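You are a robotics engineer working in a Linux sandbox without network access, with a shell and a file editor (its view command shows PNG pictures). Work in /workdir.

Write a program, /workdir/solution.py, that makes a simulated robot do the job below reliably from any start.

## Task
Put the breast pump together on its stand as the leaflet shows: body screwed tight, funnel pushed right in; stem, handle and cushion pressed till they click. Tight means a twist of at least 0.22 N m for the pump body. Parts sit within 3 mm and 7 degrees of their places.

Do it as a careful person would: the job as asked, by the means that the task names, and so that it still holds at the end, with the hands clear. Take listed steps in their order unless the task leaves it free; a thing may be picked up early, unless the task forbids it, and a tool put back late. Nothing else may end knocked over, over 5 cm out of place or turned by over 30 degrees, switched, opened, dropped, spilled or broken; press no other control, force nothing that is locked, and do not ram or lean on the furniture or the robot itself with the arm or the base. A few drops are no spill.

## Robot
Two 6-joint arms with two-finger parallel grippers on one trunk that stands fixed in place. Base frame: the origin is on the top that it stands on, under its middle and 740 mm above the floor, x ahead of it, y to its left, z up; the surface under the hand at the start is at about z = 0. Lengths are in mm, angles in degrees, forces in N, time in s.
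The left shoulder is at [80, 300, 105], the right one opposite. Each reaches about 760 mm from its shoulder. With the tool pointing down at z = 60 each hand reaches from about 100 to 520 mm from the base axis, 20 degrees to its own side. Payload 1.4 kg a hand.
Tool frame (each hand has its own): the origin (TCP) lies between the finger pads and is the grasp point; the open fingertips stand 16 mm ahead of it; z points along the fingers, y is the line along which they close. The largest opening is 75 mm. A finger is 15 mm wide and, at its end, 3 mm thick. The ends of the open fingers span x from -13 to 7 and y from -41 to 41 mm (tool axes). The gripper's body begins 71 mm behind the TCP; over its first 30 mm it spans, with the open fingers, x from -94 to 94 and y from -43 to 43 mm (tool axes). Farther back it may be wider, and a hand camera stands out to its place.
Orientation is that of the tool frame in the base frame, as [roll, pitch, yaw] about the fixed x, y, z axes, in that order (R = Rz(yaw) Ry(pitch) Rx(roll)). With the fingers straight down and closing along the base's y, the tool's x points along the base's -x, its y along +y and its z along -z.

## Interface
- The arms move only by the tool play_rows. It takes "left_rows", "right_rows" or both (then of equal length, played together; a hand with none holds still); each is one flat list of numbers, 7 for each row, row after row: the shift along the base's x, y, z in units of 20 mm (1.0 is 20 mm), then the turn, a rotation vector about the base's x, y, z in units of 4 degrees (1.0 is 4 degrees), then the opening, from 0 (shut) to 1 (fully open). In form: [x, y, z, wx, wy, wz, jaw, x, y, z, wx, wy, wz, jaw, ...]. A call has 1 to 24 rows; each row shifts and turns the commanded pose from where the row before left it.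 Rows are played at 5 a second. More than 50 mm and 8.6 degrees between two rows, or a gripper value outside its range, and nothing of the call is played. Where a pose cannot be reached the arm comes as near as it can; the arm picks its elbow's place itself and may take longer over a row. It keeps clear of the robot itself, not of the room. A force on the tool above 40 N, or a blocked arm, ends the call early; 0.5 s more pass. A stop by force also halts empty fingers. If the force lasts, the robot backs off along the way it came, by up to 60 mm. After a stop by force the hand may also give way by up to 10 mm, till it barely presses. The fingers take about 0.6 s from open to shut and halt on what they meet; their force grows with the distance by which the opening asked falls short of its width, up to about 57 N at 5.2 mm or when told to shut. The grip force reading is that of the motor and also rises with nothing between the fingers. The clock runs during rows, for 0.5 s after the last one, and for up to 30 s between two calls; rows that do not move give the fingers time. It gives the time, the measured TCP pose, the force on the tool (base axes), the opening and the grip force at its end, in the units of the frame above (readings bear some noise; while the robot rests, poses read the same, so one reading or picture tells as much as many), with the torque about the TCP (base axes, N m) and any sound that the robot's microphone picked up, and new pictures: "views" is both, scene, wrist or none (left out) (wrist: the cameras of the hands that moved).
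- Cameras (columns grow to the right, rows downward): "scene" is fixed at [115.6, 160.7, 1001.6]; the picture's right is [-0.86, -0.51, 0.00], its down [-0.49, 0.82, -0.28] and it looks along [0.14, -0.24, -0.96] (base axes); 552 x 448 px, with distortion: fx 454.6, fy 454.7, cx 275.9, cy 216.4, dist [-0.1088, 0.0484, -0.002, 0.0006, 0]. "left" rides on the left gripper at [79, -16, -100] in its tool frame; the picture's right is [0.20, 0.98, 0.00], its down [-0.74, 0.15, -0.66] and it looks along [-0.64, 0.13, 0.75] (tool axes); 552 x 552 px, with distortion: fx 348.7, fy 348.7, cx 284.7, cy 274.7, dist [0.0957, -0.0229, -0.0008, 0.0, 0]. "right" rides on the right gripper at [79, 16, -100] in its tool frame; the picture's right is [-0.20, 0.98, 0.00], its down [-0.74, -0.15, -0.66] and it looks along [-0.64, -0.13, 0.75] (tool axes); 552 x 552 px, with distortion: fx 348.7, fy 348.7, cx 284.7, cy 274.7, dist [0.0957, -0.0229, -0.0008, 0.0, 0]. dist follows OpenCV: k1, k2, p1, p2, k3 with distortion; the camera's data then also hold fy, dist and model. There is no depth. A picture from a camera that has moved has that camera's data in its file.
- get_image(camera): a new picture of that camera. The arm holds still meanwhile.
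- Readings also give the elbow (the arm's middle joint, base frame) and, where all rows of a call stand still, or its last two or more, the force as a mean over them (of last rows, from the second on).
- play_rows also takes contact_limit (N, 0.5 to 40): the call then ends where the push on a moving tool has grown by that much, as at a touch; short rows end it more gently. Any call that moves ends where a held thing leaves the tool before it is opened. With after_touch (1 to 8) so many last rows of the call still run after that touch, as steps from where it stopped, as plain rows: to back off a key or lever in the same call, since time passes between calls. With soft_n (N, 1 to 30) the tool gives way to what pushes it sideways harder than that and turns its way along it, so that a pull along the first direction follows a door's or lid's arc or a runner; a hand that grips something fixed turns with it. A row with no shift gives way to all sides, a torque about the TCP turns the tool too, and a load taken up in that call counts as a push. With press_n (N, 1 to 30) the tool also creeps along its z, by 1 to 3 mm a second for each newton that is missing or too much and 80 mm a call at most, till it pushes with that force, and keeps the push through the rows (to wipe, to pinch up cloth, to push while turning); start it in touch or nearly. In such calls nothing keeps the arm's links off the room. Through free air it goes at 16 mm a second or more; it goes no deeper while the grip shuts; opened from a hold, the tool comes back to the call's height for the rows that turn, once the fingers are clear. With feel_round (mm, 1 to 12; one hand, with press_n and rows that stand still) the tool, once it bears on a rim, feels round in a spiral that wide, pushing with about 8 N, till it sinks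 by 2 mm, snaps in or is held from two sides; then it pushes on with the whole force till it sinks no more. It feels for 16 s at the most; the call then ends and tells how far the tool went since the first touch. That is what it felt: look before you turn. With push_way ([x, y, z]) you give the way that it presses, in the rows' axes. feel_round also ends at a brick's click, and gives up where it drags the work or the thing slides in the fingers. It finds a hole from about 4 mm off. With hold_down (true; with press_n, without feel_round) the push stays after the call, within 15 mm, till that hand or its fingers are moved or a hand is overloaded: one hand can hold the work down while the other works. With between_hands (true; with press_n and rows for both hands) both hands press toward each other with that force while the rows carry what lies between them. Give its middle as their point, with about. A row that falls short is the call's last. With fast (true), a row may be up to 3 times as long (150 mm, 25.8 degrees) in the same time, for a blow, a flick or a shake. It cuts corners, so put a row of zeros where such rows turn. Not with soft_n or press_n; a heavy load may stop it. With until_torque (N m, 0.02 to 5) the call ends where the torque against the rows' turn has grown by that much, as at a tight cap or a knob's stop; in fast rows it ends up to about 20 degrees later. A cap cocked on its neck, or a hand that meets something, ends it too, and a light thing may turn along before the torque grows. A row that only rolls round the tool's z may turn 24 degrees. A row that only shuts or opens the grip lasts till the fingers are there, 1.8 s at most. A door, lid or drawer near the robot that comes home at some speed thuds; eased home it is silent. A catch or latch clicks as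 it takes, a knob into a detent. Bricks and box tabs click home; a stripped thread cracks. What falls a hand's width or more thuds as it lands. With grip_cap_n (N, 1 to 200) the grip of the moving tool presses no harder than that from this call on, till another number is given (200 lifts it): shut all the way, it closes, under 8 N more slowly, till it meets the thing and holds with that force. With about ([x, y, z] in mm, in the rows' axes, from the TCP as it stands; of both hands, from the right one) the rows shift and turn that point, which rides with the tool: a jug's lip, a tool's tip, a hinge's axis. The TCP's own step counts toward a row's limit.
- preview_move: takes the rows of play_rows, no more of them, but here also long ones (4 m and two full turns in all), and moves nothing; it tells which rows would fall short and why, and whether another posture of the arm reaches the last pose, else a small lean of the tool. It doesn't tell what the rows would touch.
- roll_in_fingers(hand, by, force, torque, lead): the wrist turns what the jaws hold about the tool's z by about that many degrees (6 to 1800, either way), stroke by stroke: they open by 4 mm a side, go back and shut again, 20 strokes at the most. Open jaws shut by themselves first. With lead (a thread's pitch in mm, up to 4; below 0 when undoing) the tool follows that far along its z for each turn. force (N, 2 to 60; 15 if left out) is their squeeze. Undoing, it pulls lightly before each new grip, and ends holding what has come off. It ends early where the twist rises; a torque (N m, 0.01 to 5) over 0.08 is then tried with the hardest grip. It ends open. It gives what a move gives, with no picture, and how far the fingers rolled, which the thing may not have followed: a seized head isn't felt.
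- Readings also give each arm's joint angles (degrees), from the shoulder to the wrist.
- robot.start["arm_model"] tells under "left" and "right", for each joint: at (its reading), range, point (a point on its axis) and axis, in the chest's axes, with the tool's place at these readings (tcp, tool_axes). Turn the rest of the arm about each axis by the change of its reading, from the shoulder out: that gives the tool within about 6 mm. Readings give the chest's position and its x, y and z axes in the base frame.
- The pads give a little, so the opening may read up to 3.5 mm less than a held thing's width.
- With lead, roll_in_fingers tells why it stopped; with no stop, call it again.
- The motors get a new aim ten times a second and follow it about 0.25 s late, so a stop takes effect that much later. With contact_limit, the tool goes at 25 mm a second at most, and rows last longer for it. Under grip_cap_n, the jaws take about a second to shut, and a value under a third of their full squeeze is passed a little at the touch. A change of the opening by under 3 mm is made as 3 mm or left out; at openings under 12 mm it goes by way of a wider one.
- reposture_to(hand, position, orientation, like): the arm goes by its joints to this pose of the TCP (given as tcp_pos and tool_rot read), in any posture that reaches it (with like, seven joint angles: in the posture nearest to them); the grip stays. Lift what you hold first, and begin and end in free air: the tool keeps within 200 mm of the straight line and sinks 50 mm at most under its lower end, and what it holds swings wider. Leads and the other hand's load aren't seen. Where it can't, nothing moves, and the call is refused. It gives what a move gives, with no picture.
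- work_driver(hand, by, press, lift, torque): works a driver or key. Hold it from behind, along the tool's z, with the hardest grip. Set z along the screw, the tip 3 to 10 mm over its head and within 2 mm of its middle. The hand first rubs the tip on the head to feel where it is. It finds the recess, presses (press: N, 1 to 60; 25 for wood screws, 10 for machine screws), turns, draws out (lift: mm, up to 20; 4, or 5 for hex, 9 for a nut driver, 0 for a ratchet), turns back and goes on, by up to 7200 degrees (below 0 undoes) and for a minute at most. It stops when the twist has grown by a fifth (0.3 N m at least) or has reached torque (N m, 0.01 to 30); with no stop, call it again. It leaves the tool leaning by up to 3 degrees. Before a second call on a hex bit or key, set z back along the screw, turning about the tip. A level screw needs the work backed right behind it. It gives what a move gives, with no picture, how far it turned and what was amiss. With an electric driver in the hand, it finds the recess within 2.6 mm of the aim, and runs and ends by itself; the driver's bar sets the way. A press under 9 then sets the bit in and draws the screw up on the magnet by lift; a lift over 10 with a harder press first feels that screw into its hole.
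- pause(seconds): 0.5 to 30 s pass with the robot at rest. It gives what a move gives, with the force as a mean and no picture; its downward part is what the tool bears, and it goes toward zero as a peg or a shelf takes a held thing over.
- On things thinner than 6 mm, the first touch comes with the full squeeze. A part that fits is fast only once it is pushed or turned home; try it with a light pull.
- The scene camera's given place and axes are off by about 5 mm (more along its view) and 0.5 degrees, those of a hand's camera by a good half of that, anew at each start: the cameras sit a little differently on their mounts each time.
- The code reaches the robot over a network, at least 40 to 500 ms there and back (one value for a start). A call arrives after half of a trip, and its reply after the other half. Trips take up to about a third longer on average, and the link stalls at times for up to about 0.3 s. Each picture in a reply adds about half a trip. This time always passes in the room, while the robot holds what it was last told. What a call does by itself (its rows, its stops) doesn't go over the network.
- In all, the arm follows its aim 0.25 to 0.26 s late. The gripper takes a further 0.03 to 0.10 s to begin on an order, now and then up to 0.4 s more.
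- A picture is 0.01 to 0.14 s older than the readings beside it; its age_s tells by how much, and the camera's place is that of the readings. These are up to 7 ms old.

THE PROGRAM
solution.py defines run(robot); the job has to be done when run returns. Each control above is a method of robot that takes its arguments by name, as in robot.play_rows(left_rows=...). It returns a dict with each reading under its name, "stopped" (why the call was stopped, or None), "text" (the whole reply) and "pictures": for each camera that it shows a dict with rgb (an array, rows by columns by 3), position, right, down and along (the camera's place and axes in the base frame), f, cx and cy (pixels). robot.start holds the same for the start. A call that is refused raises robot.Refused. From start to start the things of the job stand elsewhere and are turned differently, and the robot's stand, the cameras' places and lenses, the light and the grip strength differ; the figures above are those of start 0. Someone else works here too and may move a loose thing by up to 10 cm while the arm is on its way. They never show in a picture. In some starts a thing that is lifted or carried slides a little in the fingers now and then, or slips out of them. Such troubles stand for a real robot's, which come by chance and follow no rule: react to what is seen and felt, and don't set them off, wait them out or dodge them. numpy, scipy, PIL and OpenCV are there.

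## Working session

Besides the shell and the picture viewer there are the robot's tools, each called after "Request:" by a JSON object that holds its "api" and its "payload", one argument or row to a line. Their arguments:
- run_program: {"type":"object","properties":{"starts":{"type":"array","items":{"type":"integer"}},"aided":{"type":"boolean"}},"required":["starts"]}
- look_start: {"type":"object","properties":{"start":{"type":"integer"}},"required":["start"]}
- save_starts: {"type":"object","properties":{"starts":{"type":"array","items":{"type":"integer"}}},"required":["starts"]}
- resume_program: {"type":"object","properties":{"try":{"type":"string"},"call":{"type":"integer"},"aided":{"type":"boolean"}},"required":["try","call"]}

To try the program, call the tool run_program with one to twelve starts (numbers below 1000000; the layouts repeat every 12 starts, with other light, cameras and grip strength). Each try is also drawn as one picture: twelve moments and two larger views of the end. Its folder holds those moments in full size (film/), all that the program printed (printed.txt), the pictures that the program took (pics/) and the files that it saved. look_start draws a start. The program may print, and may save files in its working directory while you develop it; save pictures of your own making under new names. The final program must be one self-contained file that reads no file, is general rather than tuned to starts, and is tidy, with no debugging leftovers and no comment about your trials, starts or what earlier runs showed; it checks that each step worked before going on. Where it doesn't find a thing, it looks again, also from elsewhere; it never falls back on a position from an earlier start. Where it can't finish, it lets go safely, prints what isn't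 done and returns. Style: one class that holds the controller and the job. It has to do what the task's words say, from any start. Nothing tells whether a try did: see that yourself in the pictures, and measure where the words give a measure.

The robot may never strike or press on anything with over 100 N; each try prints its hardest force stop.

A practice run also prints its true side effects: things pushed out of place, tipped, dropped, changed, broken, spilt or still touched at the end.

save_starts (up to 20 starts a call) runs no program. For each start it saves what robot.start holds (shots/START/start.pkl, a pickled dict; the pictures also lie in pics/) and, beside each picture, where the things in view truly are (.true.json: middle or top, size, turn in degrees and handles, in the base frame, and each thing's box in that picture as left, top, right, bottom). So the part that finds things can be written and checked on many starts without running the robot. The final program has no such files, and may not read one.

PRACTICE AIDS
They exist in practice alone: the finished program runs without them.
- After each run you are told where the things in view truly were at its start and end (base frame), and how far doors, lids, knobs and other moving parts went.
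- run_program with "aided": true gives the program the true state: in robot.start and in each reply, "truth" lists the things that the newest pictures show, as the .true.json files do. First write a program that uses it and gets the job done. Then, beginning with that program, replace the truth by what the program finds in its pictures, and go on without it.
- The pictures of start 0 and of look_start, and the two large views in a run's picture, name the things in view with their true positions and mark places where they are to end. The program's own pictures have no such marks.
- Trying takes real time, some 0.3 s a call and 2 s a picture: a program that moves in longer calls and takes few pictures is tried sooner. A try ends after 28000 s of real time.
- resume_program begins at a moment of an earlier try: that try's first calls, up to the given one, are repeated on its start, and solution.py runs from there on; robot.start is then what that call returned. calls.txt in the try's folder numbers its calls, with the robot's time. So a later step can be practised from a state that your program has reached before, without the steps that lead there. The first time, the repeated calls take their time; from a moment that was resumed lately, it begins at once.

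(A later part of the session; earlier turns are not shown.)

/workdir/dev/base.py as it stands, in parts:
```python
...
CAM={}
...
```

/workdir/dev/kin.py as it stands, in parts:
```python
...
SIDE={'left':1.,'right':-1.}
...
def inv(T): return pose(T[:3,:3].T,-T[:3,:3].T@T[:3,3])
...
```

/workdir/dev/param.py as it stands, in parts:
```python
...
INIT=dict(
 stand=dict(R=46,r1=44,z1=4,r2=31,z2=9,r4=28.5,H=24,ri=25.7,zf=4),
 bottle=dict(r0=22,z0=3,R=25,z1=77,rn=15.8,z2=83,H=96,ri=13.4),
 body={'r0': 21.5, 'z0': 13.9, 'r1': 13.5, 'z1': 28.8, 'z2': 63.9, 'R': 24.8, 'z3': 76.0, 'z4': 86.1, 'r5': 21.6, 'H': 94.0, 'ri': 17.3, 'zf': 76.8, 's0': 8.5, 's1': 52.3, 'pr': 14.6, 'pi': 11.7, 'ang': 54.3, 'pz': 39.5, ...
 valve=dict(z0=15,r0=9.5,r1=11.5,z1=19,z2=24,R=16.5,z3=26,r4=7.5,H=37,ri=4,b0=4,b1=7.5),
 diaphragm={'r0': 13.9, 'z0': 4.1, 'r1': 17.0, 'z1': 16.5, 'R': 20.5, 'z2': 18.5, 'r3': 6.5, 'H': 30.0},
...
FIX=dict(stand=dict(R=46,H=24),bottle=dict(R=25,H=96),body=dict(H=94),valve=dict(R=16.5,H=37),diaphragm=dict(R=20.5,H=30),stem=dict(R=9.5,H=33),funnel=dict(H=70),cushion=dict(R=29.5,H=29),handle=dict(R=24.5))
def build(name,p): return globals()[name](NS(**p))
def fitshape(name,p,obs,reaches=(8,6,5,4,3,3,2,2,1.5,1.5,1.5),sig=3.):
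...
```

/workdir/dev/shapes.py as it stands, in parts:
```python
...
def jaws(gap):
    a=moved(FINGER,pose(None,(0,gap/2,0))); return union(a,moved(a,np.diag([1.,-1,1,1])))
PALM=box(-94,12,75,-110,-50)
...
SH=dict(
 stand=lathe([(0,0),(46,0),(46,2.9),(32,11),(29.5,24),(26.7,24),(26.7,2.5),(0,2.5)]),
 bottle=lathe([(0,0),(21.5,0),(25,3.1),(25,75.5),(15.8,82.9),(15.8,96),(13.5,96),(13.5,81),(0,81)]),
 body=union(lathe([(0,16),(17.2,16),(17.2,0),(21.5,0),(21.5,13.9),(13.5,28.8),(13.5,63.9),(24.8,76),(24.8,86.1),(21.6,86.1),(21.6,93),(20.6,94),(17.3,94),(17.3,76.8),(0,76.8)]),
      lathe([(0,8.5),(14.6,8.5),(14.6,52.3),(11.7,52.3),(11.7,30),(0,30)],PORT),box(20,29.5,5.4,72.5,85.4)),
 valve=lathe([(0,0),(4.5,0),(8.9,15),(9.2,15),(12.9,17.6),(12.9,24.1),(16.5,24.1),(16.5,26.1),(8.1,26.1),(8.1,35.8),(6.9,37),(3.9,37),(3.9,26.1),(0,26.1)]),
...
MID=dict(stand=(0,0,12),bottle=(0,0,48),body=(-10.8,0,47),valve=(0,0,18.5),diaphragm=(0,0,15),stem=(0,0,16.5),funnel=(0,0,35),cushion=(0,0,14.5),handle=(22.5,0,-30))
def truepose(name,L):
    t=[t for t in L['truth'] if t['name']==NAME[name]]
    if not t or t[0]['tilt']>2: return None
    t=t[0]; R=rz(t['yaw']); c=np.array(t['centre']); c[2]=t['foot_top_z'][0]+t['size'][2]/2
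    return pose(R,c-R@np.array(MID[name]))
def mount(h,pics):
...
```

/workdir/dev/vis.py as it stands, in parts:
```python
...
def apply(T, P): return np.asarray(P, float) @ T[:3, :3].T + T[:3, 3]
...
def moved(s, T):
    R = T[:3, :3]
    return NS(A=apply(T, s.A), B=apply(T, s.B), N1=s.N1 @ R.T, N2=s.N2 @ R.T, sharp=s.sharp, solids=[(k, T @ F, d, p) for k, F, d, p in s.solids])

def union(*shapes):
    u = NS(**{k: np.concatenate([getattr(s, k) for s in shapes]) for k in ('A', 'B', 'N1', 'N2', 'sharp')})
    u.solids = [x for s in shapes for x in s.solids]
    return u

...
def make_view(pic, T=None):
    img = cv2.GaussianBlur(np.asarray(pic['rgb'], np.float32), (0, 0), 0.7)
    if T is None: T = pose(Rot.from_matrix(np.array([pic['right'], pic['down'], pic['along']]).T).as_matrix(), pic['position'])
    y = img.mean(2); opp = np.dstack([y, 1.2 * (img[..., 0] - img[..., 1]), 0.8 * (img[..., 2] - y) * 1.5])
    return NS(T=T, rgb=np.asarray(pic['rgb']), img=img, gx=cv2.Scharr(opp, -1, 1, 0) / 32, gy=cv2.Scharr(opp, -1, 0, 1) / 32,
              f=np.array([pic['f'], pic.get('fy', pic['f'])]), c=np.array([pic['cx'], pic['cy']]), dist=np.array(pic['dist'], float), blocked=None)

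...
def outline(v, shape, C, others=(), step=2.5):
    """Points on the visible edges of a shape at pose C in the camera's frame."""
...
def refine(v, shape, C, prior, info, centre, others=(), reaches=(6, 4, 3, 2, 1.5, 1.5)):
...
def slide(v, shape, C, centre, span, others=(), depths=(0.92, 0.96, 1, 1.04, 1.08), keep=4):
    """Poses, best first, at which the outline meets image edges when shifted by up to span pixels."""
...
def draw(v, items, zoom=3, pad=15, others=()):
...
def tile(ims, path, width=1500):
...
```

```bash
cd /workdir/dev; cat > m7.py <<'EOF'
from base import *
from param import *
from shapes import *
import param,sys
param.INIT.update(
 funnel={'ri': 8.1, 'r0': 11, 'z0': 25.8, 'r1': 13.3, 'z1': 47, 'R': 29.3, 'z2': 67.1, 'H': 70.0, 'r3': 26.2, 'r4': 10.4, 'z4': 48.6},
 cushion={'ri': 8, 'r0': 9.9, 'r1': 26.5, 'z1': 21.1, 'R': 29.5, 'z2': 27.5, 'r3': 28, 'H': 29.0, 'r4': 24.5, 'z5': 3.2},
 handle={'R': 24.5, 'z1': 10.7, 'r2': 22.3, 'z2': 16.8, 'r3': 19, 'z3': 20.3, 'r4': 12.0, 'H': 22, 'ri': 9.9, 'x0': 22, 'a0': 14.0, 'x1': 40.8, 'a1': 10.6, 'x2': 60.2, 'a2': -23.2, 'x3': 66.7, 'a3': -81.0, 't': 5.0, 'h': 8.2},
 stand={'R': 46.0, 'r1': 46, 'z1': 2.9, 'r2': 32, 'z2': 11.0, 'r4': 29.5, 'H': 24.0, 'ri': 26.7, 'zf': 2.5},
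 bottle={'r0': 21.5, 'z0': 3.1, 'R': 25.0, 'z1': 75.5, 'rn': 15.8, 'z2': 82.9, 'H': 96.0, 'ri': 13.5})
param.FIX['funnel']=dict(H=70,R=29.4)
logs=[pickle.load(open(f'/workdir/runs/{r}/log.pkl','rb')) for r in ('006_start2','006_start8','006_start9','005_start0','004_start1')]
ims=[]
for name in sys.argv[1:]:
    obs=[];S=build(name,INIT[name]); ctr=np.array(MID[name])
    for log in logs:
      for h in SIDE:
        M=mount(h,[(make_view(log[0]['pictures'][h]),75)])
        for L in log[1:]:
            if h not in L['pictures'] or L[h+'_finger_gap']<70: continue
            T=truepose(name,L)
            if T is None: continue
            v=make_view(L['pictures'][h]); W=inv(v.T@inv(CAM[h])@M); C0=W@T
            if np.linalg.norm(apply(C0,ctr))>250: continue
            ot=moved(union(jaws(74),PALM),inv(M)).solids+[s for n in SH if n!=name and truepose(n,L) is not None for s in moved(SH[n],W@truepose(n,L)).solids]
            if outline(v,S,C0,ot).shown<.8: continue
            c=[refine(v,S,C,C0,np.diag([.1,.1,.1,.003,.003,.003]),ctr,ot) for C in slide(v,S,C0,ctr,35,ot)]
            b=max(c,key=lambda r:r.quality)
            if b.quality>.5 and b.shown>.8: obs.append(NS(v=v,C=b.C,others=ot,C0=C0,q=b.quality))
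    obs=obs[::max(1,len(obs)//14)]
    p=fitshape(name,INIT[name],obs,reaches=(5,4,3,3,2,2,1.5,1.5,1.5)); print(name,len(obs),p)
    S=build(name,p); print('  ',[float(round(refine(ob.v,S,ob.C,ob.C,np.eye(6)*1e-2,ctr,ob.others,(1.5,)).quality,2)) for ob in obs])
    if name in ('funnel','handle'): ims+=[draw(ob.v,[(S,ob.C)],330,6,ob.others) for ob in obs[::max(1,len(obs)//5)][:5]]
tile(ims,'/workdir/pics/m.png')
EOF
time python3 m7.py funnel handle cushion stand bottle body stem diaphragm
```

```text
funnel 20 {'ri': 7.5, 'r0': 10.6, 'z0': 26.0, 'r1': 13.0, 'z1': 47.9, 'R': 29.4, 'z2': 67.1, 'H': 70.0, 'r3': 26.4, 'r4': 10.5, 'z4': 47.6}
   [0.69, 0.76, 0.66, 0.69, 0.71, 0.7, 0.69, 0.71, 0.69, 0.71, 0.74, 0.77, 0.79, 0.76, 0.72, 0.79, 0.59, 0.64, 0.69, 0.67]
handle 2 {'R': 24.5, 'z1': 10.7, 'r2': 22.1, 'z2': 17.0, 'r3': 20.0, 'z3': 20.0, 'r4': 12.0, 'H': 21.8, 'ri': 9.8, 'x0': 22.6, 'a0': 13.9, 'x1': 41.9, 'a1': 7.9, 'x2': 59.5, 'a2': -23.4, 'x3': 66.7, 'a3': -80.7, 't': 6.1, 'h': 8.2}
   [0.57, 0.64]
cushion 4 {'ri': 9.3, 'r0': 10.0, 'r1': 27.9, 'z1': 21.0, 'R': 29.5, 'z2': 27.2, 'r3': 29.6, 'H': 29.0, 'r4': 24.6, 'z5': 3.9}
   [0.65, 0.82, 0.77, 0.81]
stand 2 {'R': 46.0, 'r1': 46.4, 'z1': 2.9, 'r2': 32.3, 'z2': 11.1, 'r4': 29.6, 'H': 24.0, 'ri': 27.0, 'zf': 2.0}
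   [0.67, 0.68]
bottle 27 {'r0': 21.5, 'z0': 3.0, 'R': 25.0, 'z1': 73.0, 'rn': 15.9, 'z2': 81.4, 'H': 96.0, 'ri': 13.5}
   [0.74, 0.72, 0.8, 0.71, 0.74, 0.68, 0.73, 0.79, 0.71, 0.76, 0.67, 0.69, 0.68, 0.66, 0.59, 0.73, 0.7, 0.68, 0.69, 0.72, 0.7, 0.68, 0.76, 0.64, 0.73, 0.69, 0.65]
body 23 {'r0': 21.6, 'z0': 13.4, 'r1': 13.5, 'z1': 28.6, 'z2': 63.9, 'R': 24.8, 'z3': 76.1, 'z4': 86.1, 'r5': 21.6, 'H': 94.0, 'ri': 17.2, 'zf': 75.8, 's0': 8.2, 's1': 52.1, 'pr': 14.7, 'pi': 11.8, 'ang': 54.8, 'pz': 39.9, 'tx': 29.5, 'th': 5.5, 't0': 72.6, 't1': 85.0}
   [0.7, 0.74, 0.74, 0.74, 0.74, 0.75, 0.69, 0.57, 0.66, 0.59, 0.64, 0.62, 0.67, 0.66, 0.67, 0.67, 0.72, 0.71, 0.73, 0.77, 0.76, 0.74, 0.72]
stem 23 {'R': 9.6, 'z1': 15.4, 'r2': 3.8, 'z2': 18.4, 'z3': 27.5, 'r4': 6.2, 'z4': 28.8, 'z5': 29.5, 'r6': 5.5, 'H': 33.0}
   [0.88, 0.87, 0.87, 0.73, 0.84, 0.88, 0.87, 0.84, 0.88, 0.86, 0.75, 0.82, 0.81, 0.87, 0.86, 0.86, 0.88, 0.79, 0.86, 0.86, 0.8, 0.68, 0.74]
diaphragm 7 {'r0': 13.2, 'z0': 3.9, 'r1': 16.8, 'z1': 17.8, 'R': 20.5, 'z2': 17.8, 'r3': 6.4, 'H': 30.0}
   [0.74, 0.78, 0.76, 0.78, 0.78, 0.63, 0.79]
real	0m56.336s
user	1m2.975s
sys	0m0.752s
```

View /workdir/pics/m.png

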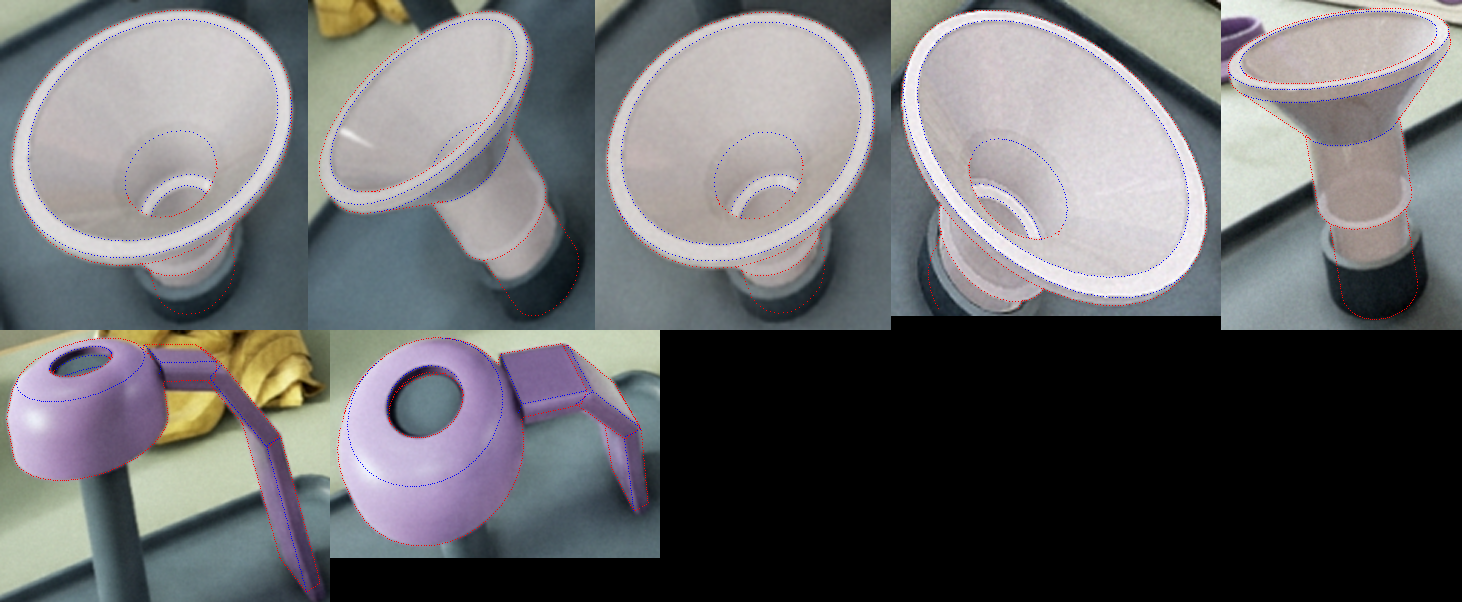

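```bash
cd /workdir; ls -la . dev runs shots | head -120; cat solution.py
```

```text
.:
total 32
drwxr-xr-x  7 agent agent 4096 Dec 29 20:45 .
drwxr-xr-x 22 root  root  4096 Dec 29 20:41 ..
drwxr-xr-x  3 agent agent 4096 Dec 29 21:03 dev
drwxr-xr-x  2 agent agent 4096 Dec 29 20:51 pics
drwxr-xr-x  9 agent agent 4096 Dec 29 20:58 runs
drwxr-xr-x 14 agent agent 4096 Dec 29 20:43 shots
-rw-r--r--  1 agent agent 1061 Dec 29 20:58 solution.py
drwxr-xr-x  3 agent agent 4096 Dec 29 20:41 start0

dev:
total 84
drwxr-xr-x 3 agent agent  4096 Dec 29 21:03 .
drwxr-xr-x 7 agent agent  4096 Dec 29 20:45 ..
drwxr-xr-x 2 agent agent  4096 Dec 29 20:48 __pycache__
-rw-r--r-- 1 agent agent  2950 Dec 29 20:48 base.py
-rw-r--r-- 1 agent agent   228 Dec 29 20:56 crop.py
-rw-r--r-- 1 agent agent  1662 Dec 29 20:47 k1.py
-rw-r--r-- 1 agent agent  2916 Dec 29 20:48 kin.py
-rw-r--r-- 1 agent agent   588 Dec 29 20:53 m1.py
-rw-r--r-- 1 agent agent  2061 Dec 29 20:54 m2.py
-rw-r--r-- 1 agent agent  1216 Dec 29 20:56 m3.py
-rw-r--r-- 1 agent agent  3317 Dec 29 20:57 m4.py
-rw-r--r-- 1 agent agent  1560 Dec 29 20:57 m5.py
-rw-r--r-- 1 agent agent  1411 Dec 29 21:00 m6.py
-rw-r--r-- 1 agent agent  2339 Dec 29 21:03 m7.py
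-rw-r--r-- 1 agent agent   753 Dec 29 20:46 mont.py
-rw-r--r-- 1 agent agent  4513 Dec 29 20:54 param.py
-rw-r--r-- 1 agent agent  3257 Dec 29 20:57 shapes.py
-rw-r--r-- 1 agent agent 12040 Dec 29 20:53 vis.py

runs:
total 36
drwxr-xr-x 9 agent agent 4096 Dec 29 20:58 .
drwxr-xr-x 7 agent agent 4096 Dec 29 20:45 ..
drwxr-xr-x 3 agent agent 4096 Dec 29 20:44 002_start10
drwxr-xr-x 4 agent agent 4096 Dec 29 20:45 003_start0
drwxr-xr-x 4 agent agent 4096 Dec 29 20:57 004_start1
drwxr-xr-x 4 agent agent 4096 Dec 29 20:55 005_start0
drwxr-xr-x 4 agent agent 4096 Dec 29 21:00 006_start2
drwxr-xr-x 4 agent agent 4096 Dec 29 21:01 006_start8
drwxr-xr-x 4 agent agent 4096 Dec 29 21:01 006_start9

shots:
total 56
drwxr-xr-x 14 agent agent 4096 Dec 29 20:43 .
drwxr-xr-x  7 agent agent 4096 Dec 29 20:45 ..
drwxr-xr-x  3 agent agent 4096 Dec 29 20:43 0
drwxr-xr-x  3 agent agent 4096 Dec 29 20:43 1
drwxr-xr-x  3 agent agent 4096 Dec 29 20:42 10
drwxr-xr-x  3 agent agent 4096 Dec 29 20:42 11
drwxr-xr-x  3 agent agent 4096 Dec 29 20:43 2
drwxr-xr-x  3 agent agent 4096 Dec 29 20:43 3
drwxr-xr-x  3 agent agent 4096 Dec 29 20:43 4
drwxr-xr-x  3 agent agent 4096 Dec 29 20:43 5
drwxr-xr-x  3 agent agent 4096 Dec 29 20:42 6
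drwxr-xr-x  3 agent agent 4096 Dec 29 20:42 7
drwxr-xr-x  3 agent agent 4096 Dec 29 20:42 8
drwxr-xr-x  3 agent agent 4096 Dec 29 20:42 9
import sys; sys.path.insert(0,'/workdir/dev')
from base import *
def run(robot):
    c=C(robot); tr={t['name']:np.array(t['centre']) for t in robot.start['truth']}
    rng=np.random.default_rng(1)
    for h in SIDE: c.joint(h,pose(tool(0,35),(300,300*SIDE[h],220)),say=False)
    for h,targets in (('left',[(tr['pump body']+tr['milk collecting bottle'])/2]*2+[tr['pump stand']]),('right',[(tr['pump funnel']+tr['funnel cushion'])/2]*2+[tr['pump stand'],(tr['pump funnel']+tr['pump stand'])/2])):
        k=0
        while k<22:
            P=targets[rng.integers(len(targets))]
            R=tool(radial(h,P)+rng.uniform(-50,50),rng.uniform(0,50),rng.uniform(-40,40))
            ray=np.array([0,-0.35,1.]); ray/=np.linalg.norm(ray)
            T=pose(R,P-R@(CAM[h][:3,3]+CAM[h][:3,:3]@ray*rng.uniform(200,290)))
            if margin(ik(h,T))<5 or T[2,3]<140 or (T@CAM[h])[2,3]<150 or T[0,3]>420 or T[0,3]<130: continue
            c.over(h,T,z=170,views='wrist',say=False); k+=1
        c.over(h,pose(tool(0,35),(300,300*SIDE[h],220)),say=False)
    c.save()
```

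```bash
cd /workdir/dev; cat kin.py base.py
```

```text
import numpy as np
from scipy.spatial.transform import Rotation as Rot
np.set_printoptions(precision=2,suppress=True,linewidth=170)
SIDE={'left':1.,'right':-1.}
LO=np.array([-148,-88,2,-88,2,-118.]); HI=np.array([173,118,175,88,178,118.])
def rx(a): c,s=np.cos(np.radians(a)),np.sin(np.radians(a)); return np.array([[1,0,0],[0,c,-s],[0,s,c]])
def ry(a): c,s=np.cos(np.radians(a)),np.sin(np.radians(a)); return np.array([[c,0,s],[0,1,0],[-s,0,c]])
def rz(a): c,s=np.cos(np.radians(a)),np.sin(np.radians(a)); return np.array([[c,-s,0],[s,c,0],[0,0,1]])
def pose(R=None,p=(0,0,0)):
    T=np.eye(4); T[:3,3]=p
    if R is not None: T[:3,:3]=R
    return T
def inv(T): return pose(T[:3,:3].T,-T[:3,:3].T@T[:3,3])
def rotv(R): return Rot.from_matrix(R).as_rotvec(degrees=True)
def vrot(v): return Rot.from_rotvec(v,degrees=True).as_matrix()
def chain(h,q):
    s=SIDE[h]; F=[]
    T=pose(rz(-s*q[0]),(60,300*s,105)); F.append(T)
    T=T@pose(ry(q[1]),(20,0,0)); F.append(T)
    T=T@pose(ry(q[2]-90),(0,0,264)); F.append(T)
    T=T@pose(ry(q[3]),(245,0,60)); F.append(T)
    T=T@pose(rz(s*(q[4]-90)),(74,0,0)); F.append(T)
    T=T@pose(rx(-s*q[5])); F.append(T)
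    F.append(T@pose(ry(90),(166.3,0,-44)))
    return F
def fk(h,q): return chain(h,q)[-1]
def ik(h,T):
    s=SIDE[h]; R=T[:3,:3]
    w=T[:3,3]-44*R[:,0]-166.3*R[:,2]-(60,300*s,105)
    yaw=np.degrees(np.arctan2(w[1],w[0]))
    M=rz(-yaw)@R@ry(-90)
    pitch=np.degrees(np.arctan2(-M[2,0],M[0,0])); side=np.degrees(np.arcsin(np.clip(M[1,0],-1,1)))
    N=rz(-side)@ry(-pitch)@M
    roll=np.degrees(np.arctan2(N[2,1],N[1,1]))
    u=np.hypot(w[0],w[1])-20-74*np.cos(np.radians(pitch)); v=w[2]+74*np.sin(np.radians(pitch))
    a,b=264,np.hypot(245,60); c=(u*u+v*v-a*a-b*b)/(2*a*b)
    if abs(c)>=1: return None
    bend=np.arccos(c)
    q1=np.degrees(np.arctan2(u,v)-np.arctan2(b*np.sin(bend),a+b*np.cos(bend)))
    q2=np.degrees(bend+np.arctan2(60,245))
    return np.array([-s*yaw,q1,q2,pitch-q1-q2+90,90+s*side,-s*roll])
def margin(q): return -99 if q is None else min((q-LO).min(),(HI-q).min(),q[2]-25)
def tool(az,tilt,roll=0): return rz(az)@ry(180-tilt)@rz(roll)
def reading(L,h): return pose(Rot.from_euler('xyz',L[h+'_tool_rot'],degrees=True).as_matrix(),L[h+'_tcp_pos'])
def joints(L,h): return np.delete(np.array(L[h+'_joint angles'],float),2)
if __name__=='__main__':
    import pickle
    for L in pickle.load(open('runs/003_start0/log.pkl','rb'))[::3]:
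      for h in SIDE:
        T=reading(L,h); print(ik(h,T)-joints(L,h), fk(h,joints(L,h))[:3,3]-T[:3,3])
    print('feasible tilt range (margin 4 deg), radial approach')
    for z in (20,60,100,140,180,220,260):
        o=[]
        for r in (100,150,200,250,300,350,400,450,500,550,600,650):
            ok=[t for t in range(-30,100,2) if margin(ik('left',pose(tool(0,t),(60+r,300,z))))>4]
            o.append(f'{r}:{ok[0]:3d}..{ok[-1]:2d}' if ok else f'{r}:   -   ')
        print(z,' '.join(o))
import sys; sys.path.insert(0,'/workdir/dev')
from kin import *
import pickle
CAM={}
for h,s in SIDE.items():
    Rc=np.array([[0.2033*s,0.9791,-0.0012*s],[-0.7393,0.1528*s,-0.6558],[-0.6419,0.1342*s,0.7549]]).T
    u,_,vt=np.linalg.svd(Rc); CAM[h]=pose(u@vt,(78.5,-16.4*s,-99.55))
class C:
    def __init__(s, robot):
        s.r=robot; s.last=robot.start; s.log=[robot.start]
        s.cmd={h:reading(s.last,h) for h in SIDE}; s.jaw={h:1. for h in SIDE}
    def rows(s,h,Ts,jaw=None,views=None,say=True,**kw):
        if jaw is not None: s.jaw[h]=jaw
        out=[];T0=s.cmd[h]
        for T in Ts:
            out.append(list((T[:3,3]-T0[:3,3])/20)+list(rotv(T[:3,:3]@T0[:3,:3].T)/4)+[s.jaw[h]]); T0=T
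        for i in range(0,len(out),24):
            a={h+'_rows':[float(x) for r in out[i:i+24] for x in r]}
            if views and i+24>=len(out): a['views']=views
            L=s.last=s.r.play_rows(**a,**kw); L['cmd']=T0; L['hand']=h; s.log.append(L)
            if L['stopped']: break
        s.cmd[h]=T0
        M=reading(L,h)
        extra=[l for l in L['text'].split('\n') if not l.startswith(('time','left_','right_','chest','left joints','right joints'))]
        if say: print(len(s.log)-1,h,T0[:3,3].round(),'err',M[:3,3]-T0[:3,3],rotv(M[:3,:3]@T0[:3,:3].T).round(1),'F',L[h+'_ft_force'],L[h+'_wrist_torque'],'gap',L[h+'_finger_gap'],L[h+'_finger_force'],L['stopped'] or '',extra or '')
        return L
    def line(s,h,T,step=25,**kw):
        T0=s.cmd[h]; w=rotv(T[:3,:3]@T0[:3,:3].T); d=T[:3,3]-T0[:3,3]
        n=int(max(1,np.ceil(np.linalg.norm(d)/step),np.ceil(np.linalg.norm(w)/7)))
        return s.rows(h,[pose(vrot(w*k/n)@T0[:3,:3],T0[:3,3]+d*k/n) for k in range(1,n+1)],**kw)
    def joint(s,h,T,**kw):
        q0=ik(h,s.cmd[h]); q1=ik(h,T)
        if margin(q1)<1: print('unreachable',h,T[:3,3],q1); return None
        n=1
        while True:
            Ts=[fk(h,q0+(q1-q0)*k/n) for k in range(n+1)]
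            if all(np.linalg.norm(a[:3,3]-b[:3,3])<35 and np.linalg.norm(rotv(a[:3,:3]@b[:3,:3].T))<8 for a,b in zip(Ts,Ts[1:])): break
            n+=1
        return s.rows(h,Ts[1:],**kw)
    def over(s,h,T,z=190,**kw):
        def up(T):
            U=T.copy(); U[2,3]=max(U[2,3],z)
            for k in range(12):
                if margin(ik(h,U))>2: break
                U[:3,:3]=vrot(-4*U[:3,1])@U[:3,:3]
            return U
        if margin(ik(h,T))<1: print('unreachable',h,T[:3,3],ik(h,T)); return None
        if s.cmd[h][2,3]<z: s.joint(h,up(s.cmd[h]),say=False)
        if T[2,3]<z: s.joint(h,up(T),say=False)
        return s.joint(h,T,**kw)
    def view_pose(s,h,P,az,tilt,d,px=(285,140)):
        R=tool(az,tilt); ray=np.array([(px[0]-284.7)/348.7,(px[1]-274.7)/348.7,1]); ray/=np.linalg.norm(ray)
        return pose(R,np.array(P)-R@(CAM[h][:3,3]+CAM[h][:3,:3]@ray*d))
    def save(s): pickle.dump(s.log,open('log.pkl','wb'))
def radial(h,P): return np.degrees(np.arctan2(P[1]-300*SIDE[h],P[0]-60))
```

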